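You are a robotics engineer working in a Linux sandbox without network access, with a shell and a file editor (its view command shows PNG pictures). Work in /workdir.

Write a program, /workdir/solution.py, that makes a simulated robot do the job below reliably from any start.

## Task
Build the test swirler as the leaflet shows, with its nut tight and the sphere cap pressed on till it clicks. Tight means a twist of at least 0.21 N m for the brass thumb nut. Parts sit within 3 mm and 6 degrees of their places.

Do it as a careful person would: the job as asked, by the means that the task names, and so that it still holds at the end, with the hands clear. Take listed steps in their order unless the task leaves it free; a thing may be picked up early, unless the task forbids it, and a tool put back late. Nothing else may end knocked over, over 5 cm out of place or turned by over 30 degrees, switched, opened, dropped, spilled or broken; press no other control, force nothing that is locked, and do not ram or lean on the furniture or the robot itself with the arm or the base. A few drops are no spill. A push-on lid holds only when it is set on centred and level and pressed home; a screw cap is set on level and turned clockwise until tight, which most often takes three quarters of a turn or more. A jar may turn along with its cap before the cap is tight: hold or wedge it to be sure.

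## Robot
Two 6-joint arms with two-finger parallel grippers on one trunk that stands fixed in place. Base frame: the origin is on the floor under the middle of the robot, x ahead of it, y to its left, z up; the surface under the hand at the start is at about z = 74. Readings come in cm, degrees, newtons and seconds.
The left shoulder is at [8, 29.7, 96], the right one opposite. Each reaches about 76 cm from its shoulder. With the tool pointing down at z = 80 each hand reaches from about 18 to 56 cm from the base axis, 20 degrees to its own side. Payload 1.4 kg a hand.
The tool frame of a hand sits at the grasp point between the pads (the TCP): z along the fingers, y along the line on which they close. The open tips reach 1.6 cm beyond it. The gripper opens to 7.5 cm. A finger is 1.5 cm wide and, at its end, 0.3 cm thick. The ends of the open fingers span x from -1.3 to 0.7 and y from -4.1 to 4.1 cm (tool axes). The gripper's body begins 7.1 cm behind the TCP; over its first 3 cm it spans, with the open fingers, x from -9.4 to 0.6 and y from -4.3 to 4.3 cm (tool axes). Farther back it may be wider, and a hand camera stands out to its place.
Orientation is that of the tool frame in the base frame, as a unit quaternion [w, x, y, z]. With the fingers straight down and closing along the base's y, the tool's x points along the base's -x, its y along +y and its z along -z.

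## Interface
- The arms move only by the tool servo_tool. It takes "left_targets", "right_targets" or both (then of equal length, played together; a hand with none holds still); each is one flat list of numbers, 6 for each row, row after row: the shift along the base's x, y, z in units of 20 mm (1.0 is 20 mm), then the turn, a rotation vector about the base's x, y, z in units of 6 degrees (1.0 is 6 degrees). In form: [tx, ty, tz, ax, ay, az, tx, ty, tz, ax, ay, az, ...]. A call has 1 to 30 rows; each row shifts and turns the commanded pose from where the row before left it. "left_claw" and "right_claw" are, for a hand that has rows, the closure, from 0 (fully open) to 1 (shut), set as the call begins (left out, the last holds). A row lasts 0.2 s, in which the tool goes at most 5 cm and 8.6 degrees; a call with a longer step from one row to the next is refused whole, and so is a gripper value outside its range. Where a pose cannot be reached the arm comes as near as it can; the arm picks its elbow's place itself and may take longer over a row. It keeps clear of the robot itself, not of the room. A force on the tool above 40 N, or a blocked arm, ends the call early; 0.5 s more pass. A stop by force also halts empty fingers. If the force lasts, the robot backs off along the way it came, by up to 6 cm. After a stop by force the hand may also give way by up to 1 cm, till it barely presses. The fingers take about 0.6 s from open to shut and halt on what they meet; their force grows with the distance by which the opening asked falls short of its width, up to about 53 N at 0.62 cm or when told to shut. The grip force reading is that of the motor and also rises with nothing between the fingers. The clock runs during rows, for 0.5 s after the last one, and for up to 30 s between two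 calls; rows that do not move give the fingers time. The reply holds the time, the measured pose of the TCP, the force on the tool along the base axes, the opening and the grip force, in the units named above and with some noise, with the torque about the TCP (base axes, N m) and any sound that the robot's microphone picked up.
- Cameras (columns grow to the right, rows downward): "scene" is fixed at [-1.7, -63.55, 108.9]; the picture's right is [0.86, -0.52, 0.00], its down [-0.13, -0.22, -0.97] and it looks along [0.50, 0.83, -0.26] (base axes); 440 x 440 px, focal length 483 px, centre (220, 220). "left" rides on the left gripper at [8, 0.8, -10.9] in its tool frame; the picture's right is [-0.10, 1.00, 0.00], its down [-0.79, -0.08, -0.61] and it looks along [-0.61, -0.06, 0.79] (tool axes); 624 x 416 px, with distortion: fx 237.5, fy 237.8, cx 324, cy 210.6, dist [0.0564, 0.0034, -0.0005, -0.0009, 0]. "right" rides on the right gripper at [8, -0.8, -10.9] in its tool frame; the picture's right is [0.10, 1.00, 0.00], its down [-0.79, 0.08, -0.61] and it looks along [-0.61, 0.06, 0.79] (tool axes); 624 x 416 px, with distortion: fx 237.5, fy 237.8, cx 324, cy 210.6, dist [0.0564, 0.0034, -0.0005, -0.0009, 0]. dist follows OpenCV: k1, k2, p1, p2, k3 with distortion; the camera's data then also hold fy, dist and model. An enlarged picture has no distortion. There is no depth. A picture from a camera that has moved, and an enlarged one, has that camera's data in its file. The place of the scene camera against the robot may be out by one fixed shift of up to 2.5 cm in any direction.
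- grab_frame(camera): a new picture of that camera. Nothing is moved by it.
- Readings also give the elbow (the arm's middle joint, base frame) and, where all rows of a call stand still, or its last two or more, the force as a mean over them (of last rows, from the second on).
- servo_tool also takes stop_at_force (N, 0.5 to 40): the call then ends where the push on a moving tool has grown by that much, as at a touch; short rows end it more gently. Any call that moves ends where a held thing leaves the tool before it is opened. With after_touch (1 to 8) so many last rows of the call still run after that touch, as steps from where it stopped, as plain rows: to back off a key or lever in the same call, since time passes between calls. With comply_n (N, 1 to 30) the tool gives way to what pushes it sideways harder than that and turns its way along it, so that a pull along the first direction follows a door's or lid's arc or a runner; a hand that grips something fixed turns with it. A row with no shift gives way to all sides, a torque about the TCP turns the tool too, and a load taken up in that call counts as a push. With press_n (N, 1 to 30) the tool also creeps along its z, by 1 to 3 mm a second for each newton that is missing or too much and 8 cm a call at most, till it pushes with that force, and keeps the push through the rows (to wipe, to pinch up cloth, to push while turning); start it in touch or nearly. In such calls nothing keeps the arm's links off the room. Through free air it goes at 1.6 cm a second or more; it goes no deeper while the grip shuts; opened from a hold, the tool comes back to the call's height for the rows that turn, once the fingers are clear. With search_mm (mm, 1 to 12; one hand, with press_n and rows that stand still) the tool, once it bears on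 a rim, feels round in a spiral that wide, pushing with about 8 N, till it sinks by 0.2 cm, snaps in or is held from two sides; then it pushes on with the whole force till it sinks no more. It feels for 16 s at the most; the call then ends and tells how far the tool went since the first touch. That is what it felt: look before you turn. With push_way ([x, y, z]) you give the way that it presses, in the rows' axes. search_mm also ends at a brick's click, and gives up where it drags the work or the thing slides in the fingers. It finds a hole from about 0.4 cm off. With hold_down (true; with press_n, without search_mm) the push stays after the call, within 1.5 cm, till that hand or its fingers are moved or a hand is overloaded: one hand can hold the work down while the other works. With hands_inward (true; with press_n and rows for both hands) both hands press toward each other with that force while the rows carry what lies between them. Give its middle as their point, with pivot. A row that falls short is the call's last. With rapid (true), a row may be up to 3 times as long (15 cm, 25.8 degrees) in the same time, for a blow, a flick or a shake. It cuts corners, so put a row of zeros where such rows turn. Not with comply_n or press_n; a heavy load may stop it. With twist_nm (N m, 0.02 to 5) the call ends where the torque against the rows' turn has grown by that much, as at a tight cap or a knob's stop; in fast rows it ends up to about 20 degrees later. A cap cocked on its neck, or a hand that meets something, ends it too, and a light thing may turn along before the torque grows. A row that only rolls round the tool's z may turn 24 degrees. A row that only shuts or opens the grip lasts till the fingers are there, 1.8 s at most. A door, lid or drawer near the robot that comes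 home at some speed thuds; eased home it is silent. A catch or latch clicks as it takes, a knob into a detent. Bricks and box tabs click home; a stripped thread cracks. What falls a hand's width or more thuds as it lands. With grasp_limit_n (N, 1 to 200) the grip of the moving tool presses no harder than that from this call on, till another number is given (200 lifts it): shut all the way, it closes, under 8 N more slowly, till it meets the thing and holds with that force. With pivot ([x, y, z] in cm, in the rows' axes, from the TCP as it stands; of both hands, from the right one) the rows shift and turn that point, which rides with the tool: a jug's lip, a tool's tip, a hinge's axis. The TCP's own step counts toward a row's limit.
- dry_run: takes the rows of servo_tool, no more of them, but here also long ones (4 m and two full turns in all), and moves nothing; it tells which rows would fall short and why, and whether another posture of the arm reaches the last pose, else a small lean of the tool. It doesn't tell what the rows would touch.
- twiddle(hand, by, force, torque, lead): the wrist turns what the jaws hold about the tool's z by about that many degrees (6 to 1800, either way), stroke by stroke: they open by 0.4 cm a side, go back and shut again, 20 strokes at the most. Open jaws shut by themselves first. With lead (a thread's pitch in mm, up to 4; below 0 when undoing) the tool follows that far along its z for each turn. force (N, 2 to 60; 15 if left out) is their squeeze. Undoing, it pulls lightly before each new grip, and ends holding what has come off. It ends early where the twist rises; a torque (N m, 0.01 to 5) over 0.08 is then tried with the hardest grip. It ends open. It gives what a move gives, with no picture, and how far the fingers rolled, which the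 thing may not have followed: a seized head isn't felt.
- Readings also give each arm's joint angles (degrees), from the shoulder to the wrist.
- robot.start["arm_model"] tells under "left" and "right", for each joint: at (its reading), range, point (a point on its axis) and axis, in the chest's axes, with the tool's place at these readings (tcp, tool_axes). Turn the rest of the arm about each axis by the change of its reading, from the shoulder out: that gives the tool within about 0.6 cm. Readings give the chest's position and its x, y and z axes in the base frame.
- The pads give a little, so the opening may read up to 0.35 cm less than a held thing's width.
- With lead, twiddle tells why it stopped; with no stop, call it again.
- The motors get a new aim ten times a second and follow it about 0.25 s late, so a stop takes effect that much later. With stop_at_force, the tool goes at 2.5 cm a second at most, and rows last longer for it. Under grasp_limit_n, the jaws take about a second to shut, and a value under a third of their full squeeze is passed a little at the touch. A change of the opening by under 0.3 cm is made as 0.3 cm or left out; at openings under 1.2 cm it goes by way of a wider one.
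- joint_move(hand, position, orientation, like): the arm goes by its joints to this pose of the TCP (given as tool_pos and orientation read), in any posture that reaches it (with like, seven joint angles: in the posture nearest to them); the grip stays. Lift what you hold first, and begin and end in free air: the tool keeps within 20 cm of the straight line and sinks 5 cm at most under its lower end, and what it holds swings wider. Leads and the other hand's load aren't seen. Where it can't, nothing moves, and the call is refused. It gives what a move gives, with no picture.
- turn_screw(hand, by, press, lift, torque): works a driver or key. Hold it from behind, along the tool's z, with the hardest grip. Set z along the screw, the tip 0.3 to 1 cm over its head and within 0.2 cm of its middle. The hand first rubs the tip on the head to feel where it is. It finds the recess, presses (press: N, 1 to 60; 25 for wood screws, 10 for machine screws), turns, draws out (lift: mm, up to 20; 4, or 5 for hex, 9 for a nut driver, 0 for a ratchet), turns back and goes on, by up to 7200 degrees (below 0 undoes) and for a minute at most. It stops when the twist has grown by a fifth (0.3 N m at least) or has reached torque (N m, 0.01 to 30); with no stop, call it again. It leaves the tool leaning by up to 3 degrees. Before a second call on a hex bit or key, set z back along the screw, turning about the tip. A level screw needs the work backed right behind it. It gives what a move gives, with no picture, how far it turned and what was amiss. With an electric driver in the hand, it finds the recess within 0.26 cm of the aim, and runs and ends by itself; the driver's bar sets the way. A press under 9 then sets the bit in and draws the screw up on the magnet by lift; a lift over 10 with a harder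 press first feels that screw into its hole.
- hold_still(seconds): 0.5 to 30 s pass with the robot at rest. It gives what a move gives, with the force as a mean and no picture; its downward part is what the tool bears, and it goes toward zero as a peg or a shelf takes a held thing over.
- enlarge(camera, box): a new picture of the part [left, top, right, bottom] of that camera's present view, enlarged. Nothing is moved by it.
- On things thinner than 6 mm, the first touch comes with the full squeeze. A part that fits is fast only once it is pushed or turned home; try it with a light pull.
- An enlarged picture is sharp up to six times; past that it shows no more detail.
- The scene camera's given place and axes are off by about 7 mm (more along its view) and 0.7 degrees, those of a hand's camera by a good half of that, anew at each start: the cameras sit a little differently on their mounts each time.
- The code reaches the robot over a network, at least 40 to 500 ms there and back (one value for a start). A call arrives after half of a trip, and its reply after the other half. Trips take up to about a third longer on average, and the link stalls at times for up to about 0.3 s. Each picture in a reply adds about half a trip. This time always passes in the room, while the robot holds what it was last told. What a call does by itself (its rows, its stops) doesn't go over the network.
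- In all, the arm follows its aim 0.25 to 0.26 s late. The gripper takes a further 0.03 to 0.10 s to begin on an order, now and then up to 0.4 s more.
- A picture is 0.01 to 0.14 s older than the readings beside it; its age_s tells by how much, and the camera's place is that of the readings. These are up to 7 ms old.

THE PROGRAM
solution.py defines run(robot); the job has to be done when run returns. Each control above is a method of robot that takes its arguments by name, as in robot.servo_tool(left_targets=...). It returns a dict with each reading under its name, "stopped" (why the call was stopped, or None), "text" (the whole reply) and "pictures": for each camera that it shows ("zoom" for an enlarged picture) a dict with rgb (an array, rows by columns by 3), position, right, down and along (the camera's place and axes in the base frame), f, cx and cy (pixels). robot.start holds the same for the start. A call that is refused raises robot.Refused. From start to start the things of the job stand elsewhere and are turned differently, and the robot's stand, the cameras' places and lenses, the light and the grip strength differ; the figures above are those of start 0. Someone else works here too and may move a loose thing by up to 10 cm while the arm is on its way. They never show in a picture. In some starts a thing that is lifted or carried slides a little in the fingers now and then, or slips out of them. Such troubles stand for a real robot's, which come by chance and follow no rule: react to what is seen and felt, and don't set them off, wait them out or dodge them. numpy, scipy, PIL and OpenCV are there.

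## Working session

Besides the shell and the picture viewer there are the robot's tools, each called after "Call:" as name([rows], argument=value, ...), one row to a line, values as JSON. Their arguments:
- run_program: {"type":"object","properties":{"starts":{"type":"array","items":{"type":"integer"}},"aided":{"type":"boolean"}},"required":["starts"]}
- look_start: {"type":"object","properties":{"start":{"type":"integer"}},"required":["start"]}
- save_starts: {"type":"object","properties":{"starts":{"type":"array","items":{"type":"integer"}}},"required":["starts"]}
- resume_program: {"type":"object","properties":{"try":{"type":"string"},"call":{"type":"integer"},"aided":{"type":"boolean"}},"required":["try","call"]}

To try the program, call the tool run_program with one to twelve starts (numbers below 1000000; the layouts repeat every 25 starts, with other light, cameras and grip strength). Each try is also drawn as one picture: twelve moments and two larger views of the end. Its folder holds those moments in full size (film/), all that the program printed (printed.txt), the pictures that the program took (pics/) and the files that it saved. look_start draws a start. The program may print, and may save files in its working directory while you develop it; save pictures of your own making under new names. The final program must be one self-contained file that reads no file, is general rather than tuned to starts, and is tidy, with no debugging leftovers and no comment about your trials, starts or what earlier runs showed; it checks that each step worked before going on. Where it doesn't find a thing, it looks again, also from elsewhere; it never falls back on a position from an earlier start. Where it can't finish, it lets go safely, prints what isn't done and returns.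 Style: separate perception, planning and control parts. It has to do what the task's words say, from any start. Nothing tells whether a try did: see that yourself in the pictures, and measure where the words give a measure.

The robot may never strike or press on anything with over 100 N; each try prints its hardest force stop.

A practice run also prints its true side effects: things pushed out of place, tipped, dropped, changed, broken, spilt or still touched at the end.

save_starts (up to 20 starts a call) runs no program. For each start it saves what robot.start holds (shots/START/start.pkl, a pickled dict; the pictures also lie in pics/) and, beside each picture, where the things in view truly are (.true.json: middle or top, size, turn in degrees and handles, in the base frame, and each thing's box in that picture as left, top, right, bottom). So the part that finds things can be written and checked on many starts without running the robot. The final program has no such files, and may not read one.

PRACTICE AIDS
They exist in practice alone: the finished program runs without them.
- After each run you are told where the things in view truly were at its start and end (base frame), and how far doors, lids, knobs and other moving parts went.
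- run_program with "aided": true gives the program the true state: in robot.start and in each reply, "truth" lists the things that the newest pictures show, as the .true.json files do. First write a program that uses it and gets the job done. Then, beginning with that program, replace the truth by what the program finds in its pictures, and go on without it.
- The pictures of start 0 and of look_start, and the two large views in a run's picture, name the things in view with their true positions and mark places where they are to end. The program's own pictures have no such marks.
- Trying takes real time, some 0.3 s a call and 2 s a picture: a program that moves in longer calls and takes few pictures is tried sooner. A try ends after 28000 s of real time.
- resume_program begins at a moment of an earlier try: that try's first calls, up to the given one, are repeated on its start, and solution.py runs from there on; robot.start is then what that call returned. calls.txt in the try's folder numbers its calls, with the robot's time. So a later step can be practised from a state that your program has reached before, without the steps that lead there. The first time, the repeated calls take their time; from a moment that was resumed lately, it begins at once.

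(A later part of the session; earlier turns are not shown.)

```bash
cd /workdir && ls && wc -l src/* && cat src/a_geom.py src/b_kin.py src/c_shapes.py src/d_hand.py src/e_kit.py
```

```text
bak
dev
pics
runs
shots
solution.py
src
start0
    92 src/a_geom.py
   105 src/b_kin.py
   212 src/c_shapes.py
    54 src/d_hand.py
   188 src/e_kit.py
   228 src/f_fit.py
    94 src/g_calib.py
   181 src/h_survey.py
   151 src/i_eyes.py
   151 src/i_search.py
   375 src/k_plan.py
   208 src/l_strategy.py
   129 src/m_control.py
   255 src/n_job.py
   184 src/o_scout.py
   117 src/p_job.py
  2724 total
"""Builds the test swirler with two arms and their hand cameras.

Lengths are in cm and angles in degrees. A pose is a 4 x 4 matrix; a step is a
6-vector, a shift followed by a rotation vector.

Parts of this file: geometry, the robot's build, the kit's shapes, perception,
planning, control, and the job itself.
"""
import itertools
from collections import Counter, namedtuple
from contextlib import contextmanager, suppress
from functools import cached_property, partial

import cv2
import numpy as np
from scipy.ndimage import (binary_opening, distance_transform_edt, gaussian_filter1d, label,
                           minimum_filter1d)
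from scipy.spatial import ConvexHull, cKDTree
from scipy.spatial.transform import Rotation

# =============================================================================
# Geometry
# =============================================================================

inv = np.linalg.inv
norm = np.linalg.norm
UP = np.array([0.0, 0.0, 1.0])


def pose(rotation=None, place=(0, 0, 0)):
    T = np.eye(4)
    T[:3, 3] = place
    if rotation is not None:
        T[:3, :3] = rotation
    return T


def shift(x=0.0, y=0.0, z=0.0):
    return pose(None, (x, y, z))


def turn(x=0.0, y=0.0, z=0.0):
    return pose(cv2.Rodrigues(np.radians([x, y, z], dtype=float))[0])


def from_step(step):
    return shift(*step[:3]) @ turn(*step[3:6])


def to_step(T):
    return np.r_[T[:3, 3], Rotation.from_matrix(T[:3, :3]).as_rotvec(degrees=True)]


def apply(T, points):
    return np.asarray(points, float) @ T[:3, :3].T + T[:3, 3]


def unit(v):
    return v / (norm(v, axis=-1, keepdims=True) + 1e-12)


def wrap(angle, period=360.0):
    return (angle + period / 2) % period - period / 2


def heading(v):
    return np.degrees(np.arctan2(v[1], v[0]))


def lean(T):
    """Angle between a pose's z axis and the vertical."""
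    return np.degrees(np.arccos(np.clip(T[2, 2], -1, 1)))


def difference(A, B):
    """Shift and turn, in the base axes, that take pose A to pose B."""
    return np.r_[B[:3, 3] - A[:3, 3], to_step(B @ inv(A))[3:]]


def moved(T, step):
    """Pose T shifted and turned about its own origin, in the base axes."""
    return pose(turn(*step[3:6])[:3, :3] @ T[:3, :3], T[:3, 3] + step[:3])


def between(A, B, share):
    return moved(A, difference(A, B) * share)


def raised(T, height):
    return shift(z=height) @ T


# =============================================================================
# The robot's build
# =============================================================================

HANDS = ('left', 'right')
POINTING_DOWN = pose(np.diag([-1.0, 1.0, -1.0]))


def other_hand(hand):
    return HANDS[1 - HANDS.index(hand)]


class Chain:
    """Forward and inverse kinematics of one arm, from the model that the robot gives."""

    WEIGHTS = (0, 14, 10, 4.5, 4, 7)  # N, of each link
    STIFFNESS = np.array([82, 82, 82, 40, 12, 12])  # N m per radian, of each joint

    def __init__(self, model, chest):
        real = [i for i, axis in enumerate(model['axis']) if norm(axis) > 0.5]
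        self.at = np.array(model['at'])[real]
        self.limits = np.array(model['range'])[real]
        self.points = np.array(model['point'])[real] + chest
        self.axes = unit(np.array(model['axis'])[real])
        u, _, v = np.linalg.svd(np.array(model['tool_axes']).T)
        self.tool = pose(u @ v, np.array(model['tcp']) + chest)
        base, shoulder, elbow, bend, side, roll = self.points
        wrist = roll + self.axes[5] * np.dot(side - roll, self.axes[5])
        self.base = base[:2]
        self.wrist = apply(inv(self.tool), wrist)
        self.shoulder = np.array([norm((shoulder - base)[:2]), shoulder[2]])
        self.links = norm(elbow - shoulder), norm(bend - elbow), norm(wrist - bend)
        across = np.cross(UP, unit((wrist - base) * [1, 1, 0]))
        natural = [UP, across, across, across,
                   np.cross(unit(wrist - bend), across), self.tool[:3, 2]]
        self.signs = np.sign([np.dot(a, b) for a, b in zip(self.axes, natural)])
        self.zero = self.at - self.signs * self._angles(self.tool[None])[0]

    def _angles(self, tools):
        """Joint angles in a plain geometric convention; NaN beyond reach."""
        x, z = tools[:, :3, 0], tools[:, :3, 2]
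        wrist = tools[:, :3, :3] @ self.wrist + tools[:, :3, 3]
        flat = wrist[:, :2] - self.base
        swing = np.arctan2(flat[:, 1], flat[:, 0])
        out = np.stack([np.cos(swing), np.sin(swing), 0 * swing], 1)
        across = np.cross(UP, out)
        sideways = np.arcsin(np.clip((z * across).sum(1), -1, 1))
        pitch = np.arctan2((z * out).sum(1), z[:, 2]) % (2 * np.pi)
        upper, fore, last = self.links
        r = norm(flat, axis=1) - self.shoulder[0] - last * np.sin(pitch)
        h = wrist[:, 2] - self.shoulder[1] - last * np.cos(pitch)
        cosine = (r * r + h * h - upper ** 2 - fore ** 2) / (2 * upper * fore)
        elbow = np.arccos(np.where(abs(cosine) <= 1, cosine, np.nan))
        shoulder = np.arctan2(r, h) - np.arctan2(fore * np.sin(elbow), upper + fore * np.cos(elbow))
        rest = out * np.cos(pitch)[:, None] - UP * np.sin(pitch)[:, None]
        roll = np.arctan2((np.cross(rest, x) * z).sum(1), (rest * x).sum(1))
        return np.degrees(np.stack(
            [swing, shoulder, elbow, pitch - shoulder - elbow, sideways, roll], 1))

    def joints(self, tools):
        """Joint readings for one tool pose or a stack of them."""
        tools = np.asarray(tools)
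        q = self.zero + self.signs * self._angles(tools.reshape(-1, 4, 4))
        return q.reshape(tools.shape[:-2] + (6,))

    def margin(self, q):
        """Degrees left to the nearest joint stop or to a stretched elbow."""
        room = np.minimum(q - self.limits[:, 0], self.limits[:, 1] - q).min(-1)
        bent = (q[..., 2] - self.zero[2]) * self.signs[2] - 20
        return np.nan_to_num(np.minimum(room, bent), nan=-90.0)

    def frames(self, q):
        """How each link has moved from the model's posture."""
        T, frames = np.eye(4), []
        for point, axis, angle in zip(self.points, self.axes, q - self.at):
            R = turn(*(axis * angle))[:3, :3]
            T = T @ pose(R, point - R @ point)
            frames.append(T)
        return frames

    def forward(self, q):
        return self.frames(q)[-1] @ self.tool

    def straining(self, tool, force):
        """The pose to command so that the soft arm stays at the given one and exerts a force."""
        if not np.any(force):
            return tool
        q = self.joints(tool)
        torques = [np.cross(tool[:3, 3] - apply(T, point), force) @ T[:3, :3] @ axis / 100
                   for T, point, axis in zip(self.frames(q), self.points, self.axes)]
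        return self.forward(q + np.degrees(torques / self.STIFFNESS))

    def loads(self, q):
        """The arm's own weight as a torque (N m) about each joint."""
        frames = self.frames(q)
        points = [apply(T, p) for T, p in zip(frames, self.points)] + [apply(frames[5], self.tool[:3, 3])]
        moment, weight, torques = np.zeros(3), 0.0, np.zeros(6)
        for i in range(5, 0, -1):
            weight += self.WEIGHTS[i]
            moment += self.WEIGHTS[i] * (points[i] + points[i + 1]) / 2
            axis = frames[i][:3, :3] @ self.axes[i]
            torques[i] = np.cross(moment - weight * points[i], -UP) @ axis / 100
        return torques


# =============================================================================
# Shapes: each tells its visible edges, what it hides, and how far points are from it
# =============================================================================

def segment(a, b, spacing):
    """Sample points along a straight edge, each with its direction."""
    a, b = np.asarray(a, float), np.asarray(b, float)
    count = max(1, int(norm(b - a) / spacing))
    share = (np.arange(count)[:, None] + 0.5) / count
    return np.hstack([a + share * (b - a), np.tile(unit(b - a), (count, 1))])


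def ring(radius, height, spacing):
    a = np.linspace(0, 2 * np.pi, max(12, int(2 * np.pi * radius / spacing)), endpoint=False)
    c, s = np.cos(a), np.sin(a)
    return np.stack([radius * c, radius * s, height + 0 * a, -s, c, 0 * a], 1)


def placed(T, samples):
    return np.hstack([apply(T, samples[:, :3]), samples[:, 3:] @ T[:3, :3].T])


class Turned:
    """A solid of revolution about z; its outline (radius, height) runs anticlockwise."""

    CELL, BORDER = 0.02, 3.0
    ALONG_RAY = np.r_[np.geomspace(0.06, 1, 10), np.arange(1.25, 18, 0.25)]

    def __init__(self, outline, unmarked=()):
        self.outline = np.array(outline, float)
        self.rims = [p for i, p in enumerate(self.outline) if p[0] > 0 and i not in unmarked]
        self.radius, self.height = self.outline.max(0)
        size = np.array([self.radius + self.BORDER, self.height + 2 * self.BORDER]) / self.CELL
        solid = np.zeros(size[::-1].astype(int), np.uint8)
        corners = (self.outline + [0, self.BORDER]) / self.CELL
        cv2.fillPoly(solid, [np.round(corners).astype(np.int32)], 1)
        self.field = self.CELL * (cv2.distanceTransform(1 - solid, cv2.DIST_L2, 5)
                                  - cv2.distanceTransform(solid, cv2.DIST_L2, 5))

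    def distance(self, points):
        rows, columns = self.field.shape
        r = np.hypot(points[..., 0], points[..., 1]) / self.CELL
        z = (points[..., 2] + self.BORDER) / self.CELL
        return self.field[np.clip(z + 0.5, 0, rows - 1).astype(int),
                          np.clip(r + 0.5, 0, columns - 1).astype(int)]

    def hides(self, eye, points):
        reach = np.minimum(self.ALONG_RAY, norm(eye - points, axis=1)[:, None])
        rays = points[:, None] + reach[..., None] * unit(eye - points)[:, None]
        return (self.distance(rays) < -1.5 * self.CELL).any(1)

    def edges(self, eye, spacing):
        found = [ring(r, z, spacing) for r, z in self.rims]
        away, towards = np.hypot(eye[0], eye[1]), np.arctan2(eye[1], eye[0])
        for (r0, z0), (r1, z1) in zip(self.outline, self.outline[1:]):
            if z1 - z0 < 0.25:
                continue
            cosine = (r0 + (r1 - r0) * (eye[2] - z0) / (z1 - z0)) / max(away, 1e-6)
            if abs(cosine) < 1:
                for a in towards + np.arccos(cosine) * np.array([-1, 1]):
                    c, s = np.cos(a), np.sin(a)
                    found.append(segment([r0 * c, r0 * s, z0], [r1 * c, r1 * s, z1], spacing))
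        found = np.vstack(found)
        return found[~self.hides(eye, found[:, :3])]

    def surface(self, spacing=1.0):
        """Points spread over the surface, for clearance checks."""
        return np.vstack([ring(r, z, spacing)[:, :3]
                          for a, b in zip(self.outline, self.outline[1:])
                          for r, z in np.linspace(a, b, 1 + int(norm(b - a) / spacing), False)])


class Ball:
    def __init__(self, radius):
        self.radius = radius

    def distance(self, points):
        return norm(points, axis=-1) - self.radius

    def hides(self, eye, points):
        rays = unit(eye - points)
        nearest = np.maximum(-(points * rays).sum(1), 0)[:, None] * rays + points
        return self.distance(nearest) < -0.02

    def edges(self, eye, spacing):
        sine = self.radius / norm(eye)
        facing = turn(z=heading(eye)) @ turn(y=np.degrees(np.arccos(unit(eye)[2])))
        return placed(facing, ring(self.radius * np.sqrt(1 - sine ** 2), self.radius * sine, spacing))

    def surface(self, spacing=1.0):
        return np.vstack([ring(self.radius * np.cos(a), self.radius * np.sin(a), spacing)[:, :3]
                          for a in np.radians(np.arange(-90, 91, 30))])


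class Hull:
    """The convex hull of some corners."""

    def __init__(self, corners):
        self.corners = np.array(corners, float)
        hull = ConvexHull(self.corners)
        self.planes, self.triangles = hull.equations, hull.simplices
        self.creases = [(sorted(set(hull.simplices[i]) & set(hull.simplices[j])), [i, j])
                        for i, others in enumerate(hull.neighbors) for j in others
                        if i < j and self.planes[i, :3] @ self.planes[j, :3] < 0.99]
        self.faces = np.unique(self.planes.round(5), axis=0)

    def distance(self, points):
        return (points @ self.faces[:, :3].T + self.faces[:, 3]).max(-1)

    def hides(self, eye, points):
        start = points @ self.faces[:, :3].T + self.faces[:, 3] + 0.02
        rate = (eye - points) @ self.faces[:, :3].T + 1e-9
        enter = np.where(rate < 0, -start / rate, 0).max(1)
        leave = np.where(rate > 0, -start / rate, 1).min(1)
        return np.maximum(enter, 0) < np.minimum(leave, 1)

    def edges(self, eye, spacing):
        facing = self.planes[:, :3] @ eye + self.planes[:, 3] > 0
        return np.vstack([segment(*self.corners[ends], spacing) for ends, faces in self.creases
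                          if facing[faces].any() and norm(np.subtract(*self.corners[ends])) > 0.15])

    def surface(self, spacing=1.0):
        points = []
        for a, b, c in self.corners[self.triangles]:
            n = int(np.ceil(max(norm(b - a), norm(c - a), norm(c - b)) / spacing))
            points += [a + (i * (b - a) + j * (c - a)) / n
                       for i in range(n + 1) for j in range(n + 1 - i)]
        points = np.vstack([self.corners, points])
        return points[np.unique(np.round(points / spacing), axis=0, return_index=True)[1]]


def box(xs, ys, zs):
    return Hull(list(itertools.product(xs, ys, zs)))


def blade(length, width, height, corner, bevel):
    """An upright slab with its four corners cut off and a bevel round its top and its foot."""
    plan = [(length / 2, width / 2 - corner), (length / 2 - corner, width / 2)]
    inset = [(x - bevel * a, y - bevel * b) for (x, y), (a, b) in zip(plan, ((1, 0.414), (0.414, 1)))]
    return Hull([(x * i, y * j, z) for i, j in itertools.product((-1, 1), repeat=2)
                 for z, outline in ((0, inset), (bevel, plan), (height - bevel, plan), (height, inset))
                 for x, y in outline])


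class Group:
    """Several shapes that keep their places against each other."""

    def __init__(self, members):
        self.members = [(shape, T, inv(T)) for shape, T in members]

    def distance(self, points):
        return np.min([s.distance(apply(back, points)) for s, _, back in self.members], 0)

    def hides(self, eye, points):
        hidden = np.zeros(len(points), bool)
        for shape, _, back in self.members:
            hidden |= shape.hides(apply(back, eye), apply(back, points))
        return hidden

    def edges(self, eye, spacing):
        found = np.vstack([placed(T, s.edges(apply(back, eye), spacing))
                           for s, T, back in self.members])
        return found[~self.hides(eye, found[:, :3])]

    def surface(self, spacing=1.0):
        return np.vstack([apply(T, s.surface(spacing)) for s, T, _ in self.members])


class Slots:
    """The mouths of chamfered slots, given by their poses in the face that holds them."""

    def __init__(self, poses, length, width, bevel):
        self.poses, self.half, self.bevel = poses, np.array([length, width]) / 2, bevel

    def edges(self, eye, spacing):
        found = []
        for T in self.poses:
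            seen_from = apply(inv(T), eye)
            for axis, sign in itertools.product((0, 1), (-1, 1)):
                out, along = np.eye(3)[axis] * sign, np.eye(3)[1 - axis] * self.half[1 - axis]
                lips = [out * (self.half[axis] + self.bevel)]
                if self.bevel and (seen_from - lips[0]) @ (UP - out) > 0:
                    lips.append(out * self.half[axis] - UP * self.bevel)
                found += [placed(T, segment(p - along, p + along, spacing)) for p in lips]
        return np.vstack(found)


class Drilled(Group):
    """A body with slots; the edges down in the slots lie inside the plain body."""

    def __init__(self, body, slots):
        super().__init__([(body, np.eye(4))])
        self.body, self.slots = body, slots

    def hides(self, eye, points):
        return self.body.hides(eye, points + unit(eye - points) * 0.3)

    def edges(self, eye, spacing):
        mouths = self.slots.edges(eye, spacing)
        return np.vstack([self.body.edges(eye, spacing), mouths[~self.hides(eye, mouths[:, :3])]])


class Lines:
    """Straight edges, given as pairs of ends, that are always in view."""

    def __init__(self, lines):
        self.lines = lines

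    def edges(self, eye, spacing):
        return np.vstack([segment(a, b, spacing) for a, b in self.lines])


# =============================================================================
# The hand's shape, in the tool frame
# =============================================================================

FULL_GAP = 7.5
FINGER_SECTIONS = (  # height z, back edge x, thickness at the front and at the back
    (1.62, -0.56, 0.25, 0.25), (-1.1, -2.8, 0.73, 0.5), (-2.8, -4.75, 1.40, 0.9),
    (-4.25, -6.6, 2.00, 1.6), (-5.05, -9.5, 2.40, 2.4), (-6.5, -9.5, 2.40, 2.4))
FINGER_FRONT = 0.7
FINGER = [Hull([corner for z, back, front_thickness, back_thickness in pair
                for corner in ((FINGER_FRONT, 0, z), (FINGER_FRONT, front_thickness, z),
                               (back, 0, z), (back, back_thickness, z))])
          for pair in zip(FINGER_SECTIONS, FINGER_SECTIONS[1:])]
PALM = box((-9.4, 0.6), (-4.4, 4.4), (-10.1, -6.4))
WRIST_AND_CAMERA = (box((-8.0, -0.8), (-3.6, 3.6), (-20.0, -10.1)),
                    box((-1.0, 7.6), (-1.5, 1.5), (-13.6, -11.8)),
                    box((7.6, 10.6), (-2.4, 2.4), (-13.6, -10.5)))
FINGER_POINTS = np.vstack([FINGER[0].surface(0.5)] + [part.surface() for part in FINGER[1:]])
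PALM_POINTS = np.vstack([part.surface(1.3) for part in (PALM, *WRIST_AND_CAMERA)])
HAND_MARGINS = np.r_[np.tile(np.interp(FINGER_POINTS[:, 2], (-4, 0), (0.4, 0)), 2),
                     np.full(len(PALM_POINTS), 0.7)]
FINGERTIP_POINTS = FINGER[0].surface(0.2)
MIRROR = np.diag([1.0, -1.0, 1.0, 1.0])


def hand_shape(gap):
    """The parts of the hand that stand in its own camera's view."""
    fingers = [(part, side @ shift(y=gap / 2)) for part in FINGER for side in (np.eye(4), MIRROR)]
    return Group(fingers + [(PALM, np.eye(4))])


def hand_points(gap):
    finger = FINGER_POINTS + [0, gap / 2, 0]
    return np.vstack([finger, apply(MIRROR, finger), PALM_POINTS])


def hull_of(points):
    return points[ConvexHull(points).vertices]


def lowest_point(tools, points):
    """For each tool pose, the height of the lowest of some points that go with it."""
    return (tools[..., 2, :3] @ points.T).min(-1) + tools[..., 2, 3]


def finger_edges(gap):
    """The edges of the fingers that stand out in their own hand's camera."""
    lines = np.array([[(0.714, 0.26, 1.44), (0.70, 0.727, -1.16)],
                      [(0.70, 0.727, -1.16), (0.68, 2.32, -4.96)],
                      [(0.615, 0.10, 1.64), (0.615, 0.24, 1.64)],
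                      [(-2.673, 0.07, -0.944), (-4.70, 0.264, -2.73)]]) + [0, gap / 2, 0]
    return Lines(np.vstack([lines, apply(MIRROR, lines)]))


# =============================================================================
# The kit: each part's shape, how it can be held, and where it belongs on the plate
# =============================================================================

TABLE = 74.0
AIRSPACE = (63, 39, 88)  # short of this x and y and above this z, the arms move freely
PAD = 1.0  # a part is held this far beyond the TCP, near the fingertips
TILTS = (0, 15, -15, 25, -25, 35, -35, 42, 48, 55)
SPINS = [turn(z=a) for a in range(0, 360, 15)]

Hold = namedtuple('Hold', 'width height cost across', defaults=[0, (0, 1, 0)])  # a place for the pads
Grip = namedtuple('Grip', 'pose width cost')  # pose: the tool's, in the part's frame


class Kind:
    """What all parts of one sort share. A part's frame lies in the middle of its foot."""

    TINTS = {'dark': ['grey'], 'black': ['grey'], 'light': ['grey'], 'shiny': ['grey', 'table', 'other']}

    def __init__(self, name, colour, shape, holds=(), seats=(), travel=0.0, spins=SPINS,
                 reversible=False, weight=0.3, lies=(0,), steady=1):
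        """travel: the guided way into the seat.

        lies: the turns, about y or about x and y, with which it can lie on a level top;
        the first few of them are steady enough to be set down in.
        """
        self.name, self.colour, self.tints = name, colour, self.TINTS.get(colour, [colour])
        self.shape, self.points, self.weight = shape, shape.surface(), weight
        self.seats, self.travel, self.turned = seats, travel, spins is SPINS
        self.height = self.points[:, 2].max()
        self.radius = norm(self.points[:, :2], axis=1).max()
        self.middle = UP * self.height / 2
        self.reach = norm(self.points - self.middle, axis=1).max()
        flip = shift(z=self.height) @ turn(y=180)
        self.symmetries = np.array(spins + [S @ flip for S in spins if reversible])
        self.lies = [self.laid(turn(*np.r_[0, angles][-2:])) for angles in lies]
        self.rests = self.lies[:steady]
        self.guises = [(i, S @ turn(z=a)) for i, lie in enumerate(self.lies) for S in self.symmetries
                       for a in (range(0, 15, 3) if self.turned and not self.round(lie) else [0])]
        self.ups = np.array([(self.lies[i] @ S)[2, :3] for i, S in self.guises])
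        self.grips = [list(self._grips(lie, holds)) for lie in self.lies]

    def _grips(self, lie, holds):
        """The grips from above on a part that lies so, with the fingertips just clear of the table."""
        for hold, side, tilt in itertools.product(holds, (0, 180)[:1 + (lean(lie) % 180 > 1)], TILTS):
            across = lie[:3, :3] @ hold.across
            tool = (shift(*apply(lie, UP * hold.height)) @ turn(z=heading(across) - 90 + side)
                    @ turn(y=-tilt) @ POINTING_DOWN @ shift(z=-PAD))
            lift = max(0.12 - lowest_point(tool, FINGERTIP_POINTS), 0)
            held = inv(lie) @ raised(tool, lift)
            clear = self.shape.distance(apply(held, hand_points(hold.width + 0.4))) - HAND_MARGINS
            pads = self.shape.distance(apply(held @ shift(y=hold.width / 2), FINGERTIP_POINTS))
            if abs(across[2]) < 0.1 and clear.min() > 0.08 and pads.min() > -0.05:
                yield Grip(held, hold.width, hold.cost + lift)

    def round(self, lie):
        """Whether it looks the same from all sides as it lies so."""
        return self.turned and abs(lie[2, 2]) > 0.999

    def laid(self, T):
        """The pose turned like T with the part's middle over the origin and its lowest point at that height."""
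        return shift(*-apply(T, self.middle)[:2], -lowest_point(T, self.shape.surface(0.3))) @ T

    def off_balance(self, poses):
        """Degrees from each pose to the nearest one in which the part can lie."""
        return np.degrees(np.arccos((poses[..., 2, :3] @ self.ups.T).max(-1).clip(-1, 1)))

    def nearest_lie(self, T):
        """The number of the lie that a pose is nearest to, and the like pose that is turned as that lie is."""
        i, S = self.guises[np.argmax(self.ups @ T[2, :3])]
        return i, T @ inv(S)

    def grips_at(self, T):
        return self.grips[self.nearest_lie(T)[0]] if self.off_balance(T) < 12 else sum(self.grips, [])

    def settled(self, T):
        """A measured pose, made exact if the part lies on the table or on the plate or the rack."""
        i, T = self.nearest_lie(T)
        if self.off_balance(T) > 5:
            return T
        x, y, z = apply(T, self.middle) - apply(self.lies[i], self.middle)
        z = min((TABLE, TABLE + PLATE_TOP, z), key=lambda level: 0.6 if level == z else abs(level - z))
        return shift(x, y, z) @ turn(z=heading((T @ inv(self.lies[i]))[:3, 0])) @ self.lies[i]

    def apart(self, A, B):
        """How far the part's surface in one pose is at the most from that in another."""
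        return abs(self.shape.distance(apply(inv(A) @ B, self.points))).max()


def bored(outside, bore, recess=(), bevel=0.085):
    """A turned part with a chamfered hole right through it, and maybe a recess underneath."""
    foot, top = (recess[-1][1] if recess else 0), outside[-1][1]
    return Turned([*outside, (bore + bevel, top), (bore, top - bevel),
                   (bore, foot + bevel), (bore + bevel, foot), *recess[::-1], outside[0]])


def shoulder(radius, height, bevel=0.06):
    return (radius, height - bevel), (radius - bevel, height)


PLATE_TOP, ROD_TOP, SLOT_DEPTH = 1.4, 13.56, 1.0
THREAD_TOP, NUT_HOME, PITCH = 11.25, 10.45, 0.125  # the nut slides down to THREAD_TOP
SLOTS = [turn(z=40 * k) @ shift(4.705, 0, PLATE_TOP) @ turn(z=30) for k in range(9)]
RACK_SLOTS = [shift(x, 3.8 * k, PLATE_TOP) for x in (-3.4, 3.4) for k in range(-2, 3)][:9]
SUNK = shift(z=-SLOT_DEPTH)

PLATE = Kind(
    'back plate', 'dark',
    Drilled(Turned([(0, 0), (7, 0), *shoulder(7, PLATE_TOP, 0.05), (0.4, PLATE_TOP),
                    *shoulder(0.4, ROD_TOP, 0.1), (0, ROD_TOP)], unmarked=(4,)),
            Slots(SLOTS, 3.655, 0.55, 0.1)),
    holds=[Hold(0.8, 8.8), Hold(0.8, 10.5, 0.3), Hold(0.8, 11.6, 0.6), Hold(0.8, 12.9, 0.9)], weight=13.3)
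RACK = Kind(
    'rack', 'blue',
    Drilled(box((-6.73, 6.73), (-9.43, 9.43), (0, PLATE_TOP)), Slots(RACK_SLOTS, 3.72, 0.6, 0.1)),
    spins=[turn()])
HUB = Kind(
    'hub', 'red',
    bored([(2.2, 0), *shoulder(2.2, 0.4), (1.5, 0.4), *shoulder(1.5, 1), (1, 1), *shoulder(1, 5.4)], 0.435),
    holds=[Hold(2.0, 4.7), Hold(2.0, 5.2, 0.5), Hold(2.0, 4.0), Hold(4.4, 0.2, 2)],
    seats=[shift(z=PLATE_TOP)], travel=ROD_TOP - PLATE_TOP, lies=(0, 103.6, 180))
VANE = Kind(
    'vane', 'shiny', blade(3.58, 0.5, 4.17, 0.135, 0.09),
    holds=[Hold(0.5, 2.8), Hold(0.5, 3.5, 0.4), Hold(3.6, 2.8, 0, (1, 0, 0)), Hold(3.6, 3.5, 0.4, (1, 0, 0)),
           Hold(4.2, 2.1, 0.3, (0, 0, 1))],
    seats=[slot @ SUNK for slot in SLOTS], travel=SLOT_DEPTH,
    spins=[turn(), turn(z=180)], reversible=True, lies=((90, 0), 0, 90))
SHROUD = Kind(
    'shroud', 'light',
    bored([(6.85, 0), (6.85, 0.64), *shoulder(6.85, 0.98), (2.6, 0.98), *shoulder(2.6, 4)], 2.085,
          recess=[(6.5, 0), (6.5, 0.6)]),
    holds=[Hold(5.2, 2.4), Hold(5.2, 3.2, 0.3)],
    seats=[shift(z=4.0)], travel=ROD_TOP - 4.0, weight=2.4, lies=(0, 180))
PLUG = Kind(
    'neck plug', 'blue',
    bored([(2, 0), (2, 0.65), (2.6, 0.65), *shoulder(2.6, 1.09), (1.1, 1.09), *shoulder(1.1, 2.3)], 0.45),
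    holds=[Hold(2.2, 1.9), Hold(2.2, 2.15, 0.3), Hold(5.2, 0.87, 1.5)],
    seats=[shift(z=7.35)], travel=ROD_TOP - 7.35, lies=(0, 141, 180))
COLLAR = Kind(
    'collar', 'black', bored([(1.04, 0), (1.1, 0.06), *shoulder(1.1, 0.8)], 0.435),
    holds=[Hold(2.2, 0.77), Hold(2.2, 1.0, 0.3)],
    seats=[shift(z=9.65)], travel=ROD_TOP - 9.65, reversible=True, lies=(0, 90))
NUT = Kind(
    'nut', 'brass', bored([(0.8, 0), (0.8, 0.39), (1.43, 0.39), (1.43, 1.5)], 0.425),
    holds=[Hold(2.95, 0.95), Hold(2.95, 1.2, 0.3)],
    seats=[shift(z=THREAD_TOP)], travel=ROD_TOP - THREAD_TOP, lies=(0, 90, 180))
CAP = Kind(
    'sphere cap', 'light',
    Group([(Turned([(0.505, 0), (0.84, 0), (0.9, 0.06), (0.9, 0.9), *shoulder(0.9, 1.18), (0, 1.18),
                    (0, 0.9), (0.42, 0.9), (0.42, 0.085)]), np.eye(4)), (Ball(1.0), shift(z=2.2))]),
    holds=[Hold(1.8, 0.65), Hold(2.0, 2.2, 0.4)],
    seats=[shift(z=ROD_TOP - 0.9)], travel=0.9, lies=(87.4, 0), steady=2)

ORDER = (HUB, VANE, SHROUD, PLUG, COLLAR, NUT, CAP)  # as on the leaflet


class Thing:
    """One part, and where it is believed to be: lying loose, or in a host that carries it."""

    NOWHERE = shift(x=-1e3)

    def __init__(self, kind):
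        self.kind, self.host, self.local = kind, None, self.NOWHERE
        self.last_host = self.last_pose = None
        self.aim_off = np.zeros(3)  # makes up for where it has missed its seat

    def lose(self):
        """Takes it out of the world, and remembers where it was last."""
        if not self.missing:
            self.last_host, self.last_pose = self.host, self.pose
        self.put(self.NOWHERE)

    @property
    def missing(self):
        return self.local is self.NOWHERE

    def put(self, place, host=None):
        self.host, self.local = host, place if host is None else inv(host.pose) @ place

    @property
    def pose(self):
        return self.local if self.host is None else self.host.pose @ self.local

    @property
    def middle(self):
        return apply(self.pose, self.kind.middle)
```

```bash
cd /workdir && cat src/k_plan.py
```

```text
# =============================================================================
# Planning: clearance, routes, and how to take a part from one place to another
# =============================================================================

def straight(A, B, stride=2.0):
    """Poses along the straight line from A to B, without A."""
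    step = difference(A, B)
    count = int(np.ceil(max(norm(step[:3]) / stride, norm(step[3:]) / 7, 1e-6)))
    return [moved(A, step * k / count) for k in range(1, count + 1)]


def points_of(things, frame):
    """Points on the surfaces of some things, in the given frame."""
    return np.vstack([np.zeros((0, 3))] + [apply(inv(frame) @ thing.pose, thing.kind.points) for thing in things])


class World:
    """The kit's things and their surroundings, as obstacles."""

    FAR = 3.0

    def __init__(self):
        self.things = [Thing(kind) for kind in (PLATE, RACK, HUB, SHROUD, PLUG, COLLAR, NUT, CAP)]
        self.plate, self.rack = self.things[:2]
        for slot in RACK_SLOTS:
            self.things.append(Thing(VANE))
            self.things[-1].put(self.rack.pose @ slot @ SUNK, self.rack)
        self.surroundings = Surroundings()
        self.leeway = 0.0  # how much of the safe margin to the surroundings is given up

    def all(self, kind):
        return [thing for thing in self.things if thing.kind is kind]

    def missing(self):
        return [thing for thing in self.things if thing.missing]

    def carried_by(self, host):
        """All that goes where the host goes."""
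        direct = [thing for thing in self.things if thing.host is host]
        return direct + [other for thing in direct for other in self.carried_by(thing)]

    def vacant(self, host, kind):
        """The seats of the plate or the slots of the rack that are free for this kind, in the host's frame."""
        places = kind.seats if host is self.plate else [slot @ SUNK for slot in RACK_SLOTS if kind is VANE]
        filled = [apply(thing.local, kind.middle) for thing in self.all(kind) if thing.host is host]
        return [place for place in places
                if all(norm(apply(place, kind.middle) - middle) > 1.2 for middle in filled)]

    def homes(self, thing):
        """The hosts and poses in which a missing thing may sit; the cap sits only where it has clicked."""
        homes = [(thing.last_host, thing.last_pose)] if isinstance(thing.last_host, Thing) else []
        return homes + [(host, host.pose @ place) for host in (self.plate, self.rack)
                        for place in self.vacant(host, thing.kind) if thing.kind is not CAP]

    def lodge(self, thing, place):
        """Enters a thing that has been found, in a host if it sits in one."""
        home = [(T, host) for host, T in self.homes(thing) if thing.kind.apart(T, place) < 0.5]
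        thing.put(*(home[0] if home else [thing.kind.settled(place)]))

    @contextmanager
    def supposing(self, thing, place):
        """Lets a thing be somewhere else for a while."""
        before = thing.host, thing.local
        thing.put(place)
        try:
            yield
        finally:
            thing.host, thing.local = before

    def room_on_table(self, spots, without):
        """From each spot to the nearest outline of a thing or of the free table."""
        outlines = np.vstack([apply(thing.pose, thing.kind.points)[:, :2] for thing in self.things
                              if thing.host is None and thing not in without])
        return np.minimum(cKDTree(outlines).query(spots)[0], self.surroundings.room_on_table(spots))

    def unclaimed(self, spot):
        """Whether nothing that is known stands at a spot on the table."""
        return (self.surroundings.may_hold(spot)
                and all(thing.kind.shape.distance(apply(inv(thing.pose), spot + 0.5 * UP)) > 0
                        and norm((thing.middle - spot)[:2]) > 0.7 * thing.kind.radius
                        for thing in self.things if thing.host is None))

    def distance(self, points, without=()):
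        """From each point to the nearest thing, up to FAR."""
        flat = points.reshape(-1, 3)
        low, high = flat.min(0), flat.max(0)
        nearest = np.minimum(self.surroundings.distance(flat) + self.leeway, self.FAR)
        for thing in self.things:
            if thing in without:
                continue
            middle, reach = thing.middle, thing.kind.reach + self.FAR
            if norm(np.clip(middle, low, high) - middle) < reach:
                near = np.flatnonzero(((flat - middle) ** 2).sum(1) < reach ** 2)
                found = thing.kind.shape.distance(apply(inv(thing.pose), flat[near]))
                nearest[near] = np.minimum(nearest[near], found)
        return nearest.reshape(points.shape[:-1])

    def clearance(self, tools, points, margins=0.0, without=()):
        """For each tool pose: the room between its points and the things, and the table."""
        tools = np.asarray(tools)
        spread = points @ tools[:, :3, :3].transpose(0, 2, 1) + tools[:, None, :3, 3]
        return ((self.distance(spread, without) - margins).min(1),
                (spread[..., 2] - TABLE - margins).min(1))


Transfer = namedtuple('Transfer', 'cost hand thing grip opening key')


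class Target:
    """Places for a part, in a host's frame or else on the table; travel is the guided way into them."""

    def __init__(self, kind, host, places, spinning=True):
        self.host, self.spinning, self.travel = host, spinning, kind.travel if host else 0
        self.places = np.reshape([place @ S for place in places for S in kind.symmetries[:None if spinning else 1]],
                                 (-1, 4, 4))
        self.bounds, self.costs = {}, {}  # of placing, as far as they are worked out, by hand and grip

    @property
    def poses(self):
        return self.host.pose @ self.places if self.host else self.places


def grip_on(arm, thing):
    return Grip(inv(thing.local), arm.gap, 0)


class Planner:
    JOINT_ROOM = 3.0
    ROOM = 1.5  # kept round the hand on its way
    APPROACH = 3.5  # the hand comes straight down from this high
    HOVER = 1.5  # a part is lined up this high over the mouth of its seat
    OPENING, TIGHT_OPENING, LETTING_GO = 1.4, 0.8, 0.8  # the gap beyond a part's width
    HAND_HULL = hull_of(hand_points(0.5))
    AT_HOME = box((-13, 30), (-9, 9), (-40, 3))  # the space that a waiting arm takes, in its tool's frame

    def __init__(self, world, calibration):
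        self.world, self.calibration = world, calibration
        self.random = np.random.default_rng(0)
        self.setbacks = Counter()  # of the transfers that have gone wrong, by their keys

    def joint_room(self, hand, tools):
        return self.calibration.chains[hand].margin(self.calibration.joints(hand, tools))

    def home(self, hand):
        """Where an arm waits; the right one, which does less of the work, swings well aside."""
        swing = turn(z=-30 if hand == 'right' else 0)
        return shift(*self.calibration.chains[hand].base) @ swing @ shift(19, 0, 98) @ POINTING_DOWN

    def room_to_other_arm(self, hand, tools, points):
        back = inv(self.home(other_hand(hand))) @ np.asarray(tools)
        return self.AT_HOME.distance(points @ back[:, :3, :3].transpose(0, 2, 1) + back[:, None, :3, 3]).min(1)

    def room(self, hand, tools, points, margins, without=()):
        """For each tool pose: how far its points are from all else, the other arm at home included."""
        return np.min([self.room_to_other_arm(hand, tools, points),
                       *self.world.clearance(tools, points, margins, without)], 0)

    def viewpoints(self, hand, target, points, margins, without=()):
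        """Free poses, drawn by chance, from which the hand's camera sees a point; the nearest first."""
        eyes = self.random.uniform((18, -36, 98), (56, 36, 113), (2500, 3))
        eyes = eyes[np.argsort(norm(eyes - target, axis=1))[:700]]
        ahead = heading(target[:2] - self.calibration.chains[hand].base)
        tools = np.array([aimed(eye, target, ahead + self.random.uniform(-100, 100)) for eye in eyes])
        tools = tools[self.joint_room(hand, tools) > 8]
        tools = tools[(tools[:, 2] @ np.c_[points, np.ones(len(points))].T).min(1) > AIRSPACE[2] + 2]
        if len(tools) == 0:
            return tools
        return tools[self.room(hand, tools, points[::2], margins[::2], without) > 1]

    def varied(self, hand, tools, count):
        """Some of the poses, with joint angles as unlike as can be; a middling one first."""
        q = self.calibration.joints(hand, tools) / [1, 1, 1, 1, 1, 3]
        chosen = [np.argmin(norm(q - q.mean(0), axis=1))]
        while len(chosen) < count:
            chosen.append(np.argmax(norm(q[:, None] - q[chosen], axis=2).min(1)))
        return tools[chosen[:1] + sorted(chosen[1:], key=lambda i: q[i, 5])]

    def spread(self, hand, tools, spot, count):
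        """Some of the poses, from which a spot is seen from sides as unlike as can be; the first one first."""
        sights, chosen = unit((tools @ self.calibration.mount(hand))[:, :3, 3] - spot), [0]
        while len(chosen) < count:
            chosen.append(np.argmax(norm(sights[:, None] - sights[chosen], axis=2).min(1)))
        return tools[chosen]

    def stroke(self, hand, tool, gap, without):
        """The longest free clockwise turn of an upright tool: its first and last angle from the given pose."""
        angles = np.arange(360, -361, -4)
        tools = np.array([tool @ turn(z=-angle) for angle in angles])
        free = ((self.joint_room(hand, tools) > self.JOINT_ROOM)
                & (self.joint_room(hand, raised(tools, self.APPROACH)) > 0)
                & (self.room(hand, tools, hand_points(gap), HAND_MARGINS, without) > 0.1))
        runs = label(free)[0]
        if not runs.any():
            return None
        longest = angles[runs == np.bincount(runs[free]).argmax()]
        return longest[0], longest[-1]

    def posture_costs(self, hand, tools, rise):
        """How awkward each tool pose is; infinite if it, or the way up from it, is out of reach."""
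        room = np.minimum(self.joint_room(hand, tools), self.joint_room(hand, raised(tools, rise)))
        roll = np.nan_to_num(self.calibration.joints(hand, tools)[..., 5])
        slant = np.degrees(np.arccos(np.clip(-tools[..., 2, 2], -1, 1)))
        cost = (slant / 50 + (np.maximum(slant - 45, 0) / 25) ** 2 + 3 * abs(tools[..., 2, 1])
                + np.maximum(15 - room, 0) / 12 + abs(roll) / 300)
        return np.where((room > self.JOINT_ROOM) & (lowest_point(tools, self.HAND_HULL) > TABLE), cost, np.inf)

    def way_out(self, thing):
        """How far a part is lifted straight up when it is taken; off the rod, if it is on it."""
        plate = self.world.plate
        on_rod = thing is not plate and norm((thing.middle - plate.middle)[:2]) < thing.kind.radius / 2
        return max(self.APPROACH, on_rod * (TABLE + ROD_TOP + self.HOVER - lowest_point(thing.pose, thing.kind.points)))

    def best_pose(self, hand, tools, rise, gap, without, least=0.08):
        """The cost and index of the best of some tool poses, to be left straight upward."""
        costs, best = self.posture_costs(hand, tools, rise), (np.inf, None)
        heights = np.linspace(0, rise, 2 + int(rise / 3))
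        for i in np.argsort(costs):
            if costs[i] >= best[0]:
                break
            way = [raised(tools[i], h) for h in heights]
            things, table = self.world.clearance(way, hand_points(gap), HAND_MARGINS, without)
            if (min(things.min(), table.min()) > least
                    and self.room_to_other_arm(hand, way, PALM_POINTS).min() > self.ROOM):
                best = min(best, (costs[i] + 1.5 * max(0, 1 - things.min()) ** 2, i), key=lambda b: b[0])
        return best

    def placing(self, hand, thing, grip, target, least=0.08):
        """The cost of the best place in the target for a part held so, and that place."""
        cost, i = self.best_pose(hand, target.poses @ grip.pose, target.travel + self.HOVER,
                                 grip.width + self.LETTING_GO, [thing] + self.world.carried_by(thing), least)
        return cost, None if i is None else target.places[i]

    def options(self, things, target):
        """Each hand, thing and grip that might serve: the least that it can cost, first, and its fixed part."""
        kind = things[0].kind
        for thing, hand in itertools.product(things, HANDS):
            grips, spins = kind.grips_at(thing.pose), kind.symmetries
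            if not target.spinning:
                grips, spins = [grip._replace(pose=S @ grip.pose) for grip in grips for S in spins], spins[:1]
            held = np.reshape([grip.pose for grip in grips], (-1, 1, 4, 4))
            for grip, taking in zip(grips, self.posture_costs(hand, thing.pose @ spins @ held, self.way_out(thing)).min(1)):
                if taking < np.inf:
                    name, key = (hand, grip.pose.tobytes()), (hand, thing, grip.width, round(lean(grip.pose)))
                    if name not in target.bounds:
                        target.bounds[name] = self.posture_costs(
                            hand, target.poses @ grip.pose, target.travel + self.HOVER).min(initial=np.inf)
                    fixed = grip.cost + 0.5 * HANDS.index(hand) + self.setbacks[key]
                    yield fixed + taking + target.costs.get(name, target.bounds[name]), fixed, name, grip, spins, key

    def transfer(self, things, target, below=np.inf):
        """The best way to take one of the things into the target in one grip; None if none costs below this."""
        best = None
        for least, fixed, name, grip, spins, key in sorted(self.options(things, target), key=lambda option: option[0]):
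            hand, thing = key[:2]
            if least >= below:
                break
            if name not in target.costs:
                target.costs[name] = self.placing(hand, thing, grip, target)[0]
            for opening in (self.OPENING, self.TIGHT_OPENING):
                cost = fixed + target.costs[name] + 2 * (self.OPENING - opening)
                if cost < below:
                    taking, i = self.best_pose(hand, thing.pose @ spins @ grip.pose, self.way_out(thing),
                                               grip.width + opening, [thing])
                    if cost + taking < below:
                        below = cost + taking
                        best = Transfer(below, hand, thing, grip._replace(pose=spins[i] @ grip.pose), opening, key)
        return best

    def peering(self, hand, hover, gap, thing, host):
        """Free poses near hover from which the camera sees the host past the thing in the hand; the best first."""
        offsets = np.array([(0, 0, 0), (0, 0, -1.5)] + [
            turn(z=angle)[:3, :3] @ (away, 0, drop)
            for away in (4, 7, 10, 13, 17) for angle in range(0, 360, 30) for drop in (0, -4, -8)])
        marks = points_of([host] + self.world.carried_by(host), np.eye(4))
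        marks = marks[norm((marks - hover[:3, 3])[:, :2], axis=1) < 10][::17]
        covers = Group([(hand_shape(gap), np.eye(4)), (thing.kind.shape, thing.local)])
        points = np.vstack([hand_points(gap), apply(thing.local, thing.kind.points)])
        camera, given = self.calibration.mount(hand), []

        def merit(offset):
            local = apply(inv(shift(*offset) @ hover), marks)
            ahead = apply(inv(camera), local)
            seen = (abs(ahead[:, :2]) < ahead[:, 2:] * [1.1, 0.8]).all(1) & ~covers.hides(camera[:3, 3], local)
            return min(seen.mean(), 0.45) - norm(offset) / 150

        reached = self.joint_room(hand, np.array([shift(*offset) @ hover for offset in offsets])) > 1
        for offset in sorted(offsets[reached], key=merit, reverse=True):
            tool = shift(*offset) @ hover
            if (all(norm(offset - other) > 5 for other in given)
                    and (not offset[:2].any() or self.room(hand, [tool], points, 0, [thing])[0] > self.ROOM)):
                note('  peering', merit(offset), offset)
                given.append(offset)
                yield tool

    def sweep(self, hand, A, B):
        """Poses on the way from A to B with all joints turning evenly, without A."""
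        chain = self.calibration.chains[hand]
        q0, q1 = chain.joints(A), chain.joints(B)
        fine = [chain.forward(q) for q in np.linspace(q0, q1, 5)]
        steps = np.array([difference(a, b) for a, b in zip(fine, fine[1:])])
        count = int(np.ceil(4 * max(norm(steps[:, :3], axis=1).max() / 2.5,
                                    norm(steps[:, 3:], axis=1).max() / 7, 1e-6)))
        return [chain.forward(q) for q in np.linspace(q0, q1, count + 1)[1:-1]] + [B]

    def lifted(self, hand, T, height):
        """T brought to a height, or as near it as the arm gets by drawing in toward its base."""
        inward = np.r_[unit(self.calibration.chains[hand].base - T[:2, 3]), 0]
        shares, backs = np.meshgrid((1, 0.75, 0.5, 0.25, 0), range(16), indexing='ij')
        options = np.tile(T, (shares.size, 1, 1))
        options[:, :3, 3] += np.outer(backs, inward) + np.outer(shares, UP) * (height - T[2, 3])
        reached = np.flatnonzero(self.joint_room(hand, options) > 1)
        return options[reached[0]] if len(reached) else T

    def ways(self, hand, start, goal):
        """The corners of ways to try: arches, and detours by a place where the tool changes its height."""
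        chain, lifted = self.calibration.chains[hand], partial(self.lifted, hand)
        low, high = start[2, 3], goal[2, 3]
        heights = [(max(low, high) + rise,) * 2 for rise in (0, 2, 4, 7, 10, 13, 16)]
        ways = [[start, lifted(start, first), lifted(goal, last), goal] for first, last in heights]
        heights += [(low + a, high + b) for a, b in itertools.product((0, 2.5, 5), repeat=2)]
        for first, last in heights:
            leave, arrive = lifted(start, first), lifted(goal, last)
            for _ in range(16):
                share = min(self.random.uniform(0, 1.6), 1)
                via = chain.forward((1 - share) * chain.joints(start) + share * chain.joints(goal))
                via = moved(via, self.random.normal(size=6) * [7, 7, 0, 3, 3, 12])
                ways.append([start, leave, lifted(via, first), lifted(via, last), arrive, goal])
        return [np.array(way) for way in ways if self.joint_room(hand, np.array(way[1:-1])).min() > -1]

    def way_cost(self, corners, loaded):
        """A way's length; with a load, also how far that would fall, the more so near the table's borders."""
        steps = norm([difference(A, B) / [1, 1, 1, 8, 8, 8] for A, B in zip(corners, corners[1:])], axis=1)
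        middles = (corners[1:, :3, 3] + corners[:-1, :3, 3]) / 2
        exposure = 1 + 3 * np.exp(-self.world.surroundings.room_on_table(middles) / 8)
        return steps @ (1 + loaded * exposure * ((middles[:, 2] - TABLE) / 7) ** 2)

    def route(self, hand, start, goal, gap, load):
        """Rows for a free way between two poses, slow where it is tight; None if there is none."""
        bodies = [(hand_points(gap), HAND_MARGINS)] + [(points_of(load, start), 0.0)] * bool(load)

        def room(tools):
            return np.stack([self.room(hand, tools, *body, load) for body in bodies], 1)

        def lack(tools, found):
            """By how much the room falls short; near the ends, no more is asked than there is at them."""
            away = np.stack([norm(tools[:, :3, 3] - T[:3, 3], axis=1) for T in (start, goal)], 1)[..., None]
            wanted = np.minimum((ends - 0.15 + 0.1 * np.maximum(away - 7, 0)).min(1), self.ROOM)
            return (wanted - found).max() if found.min() > min(ends.min() - 0.15, 0.3) else np.inf

        ends, best, least = room([start, goal]), None, 1.0
        for corners in sorted(self.ways(hand, start, goal), key=partial(self.way_cost, loaded=bool(load))):
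            if lack(corners[1:-1], room(corners[1:-1])) >= least:
                continue
            tools = [T for A, B in zip(corners, corners[1:]) if norm(difference(A, B)) > 1e-3
                     for T in self.sweep(hand, A, B)] or [goal]
            if lack(np.array(tools[::3]), room(tools[::3])) >= least:
                continue
            fine = np.array([T for A, B in zip([start] + tools, tools) for T in (between(A, B, 0.5), B)])
            found = room(fine)
            if lack(fine, found) < least:
                tight = minimum_filter1d(found.min(1), 5) < 0.9 * self.ROOM
                best, least = list(fine[tight | (np.arange(len(fine)) % 2 == 1)]), lack(fine, found)
                if least <= 0:
                    break
        note('  route', least, len(best or ()))
        return best


def aimed(eye, target, facing):
    """A tool pose whose camera, at eye, sees the target clear of the fingers."""
    z = unit(np.subtract(target, eye))
    y = unit(np.cross(z, turn(z=facing)[:3, :3] @ [-1, 0, 0]))
    return pose(np.stack([np.cross(y, z), y, z], 1), eye) @ turn(y=16) @ shift(-8, 0, 10.9)
```

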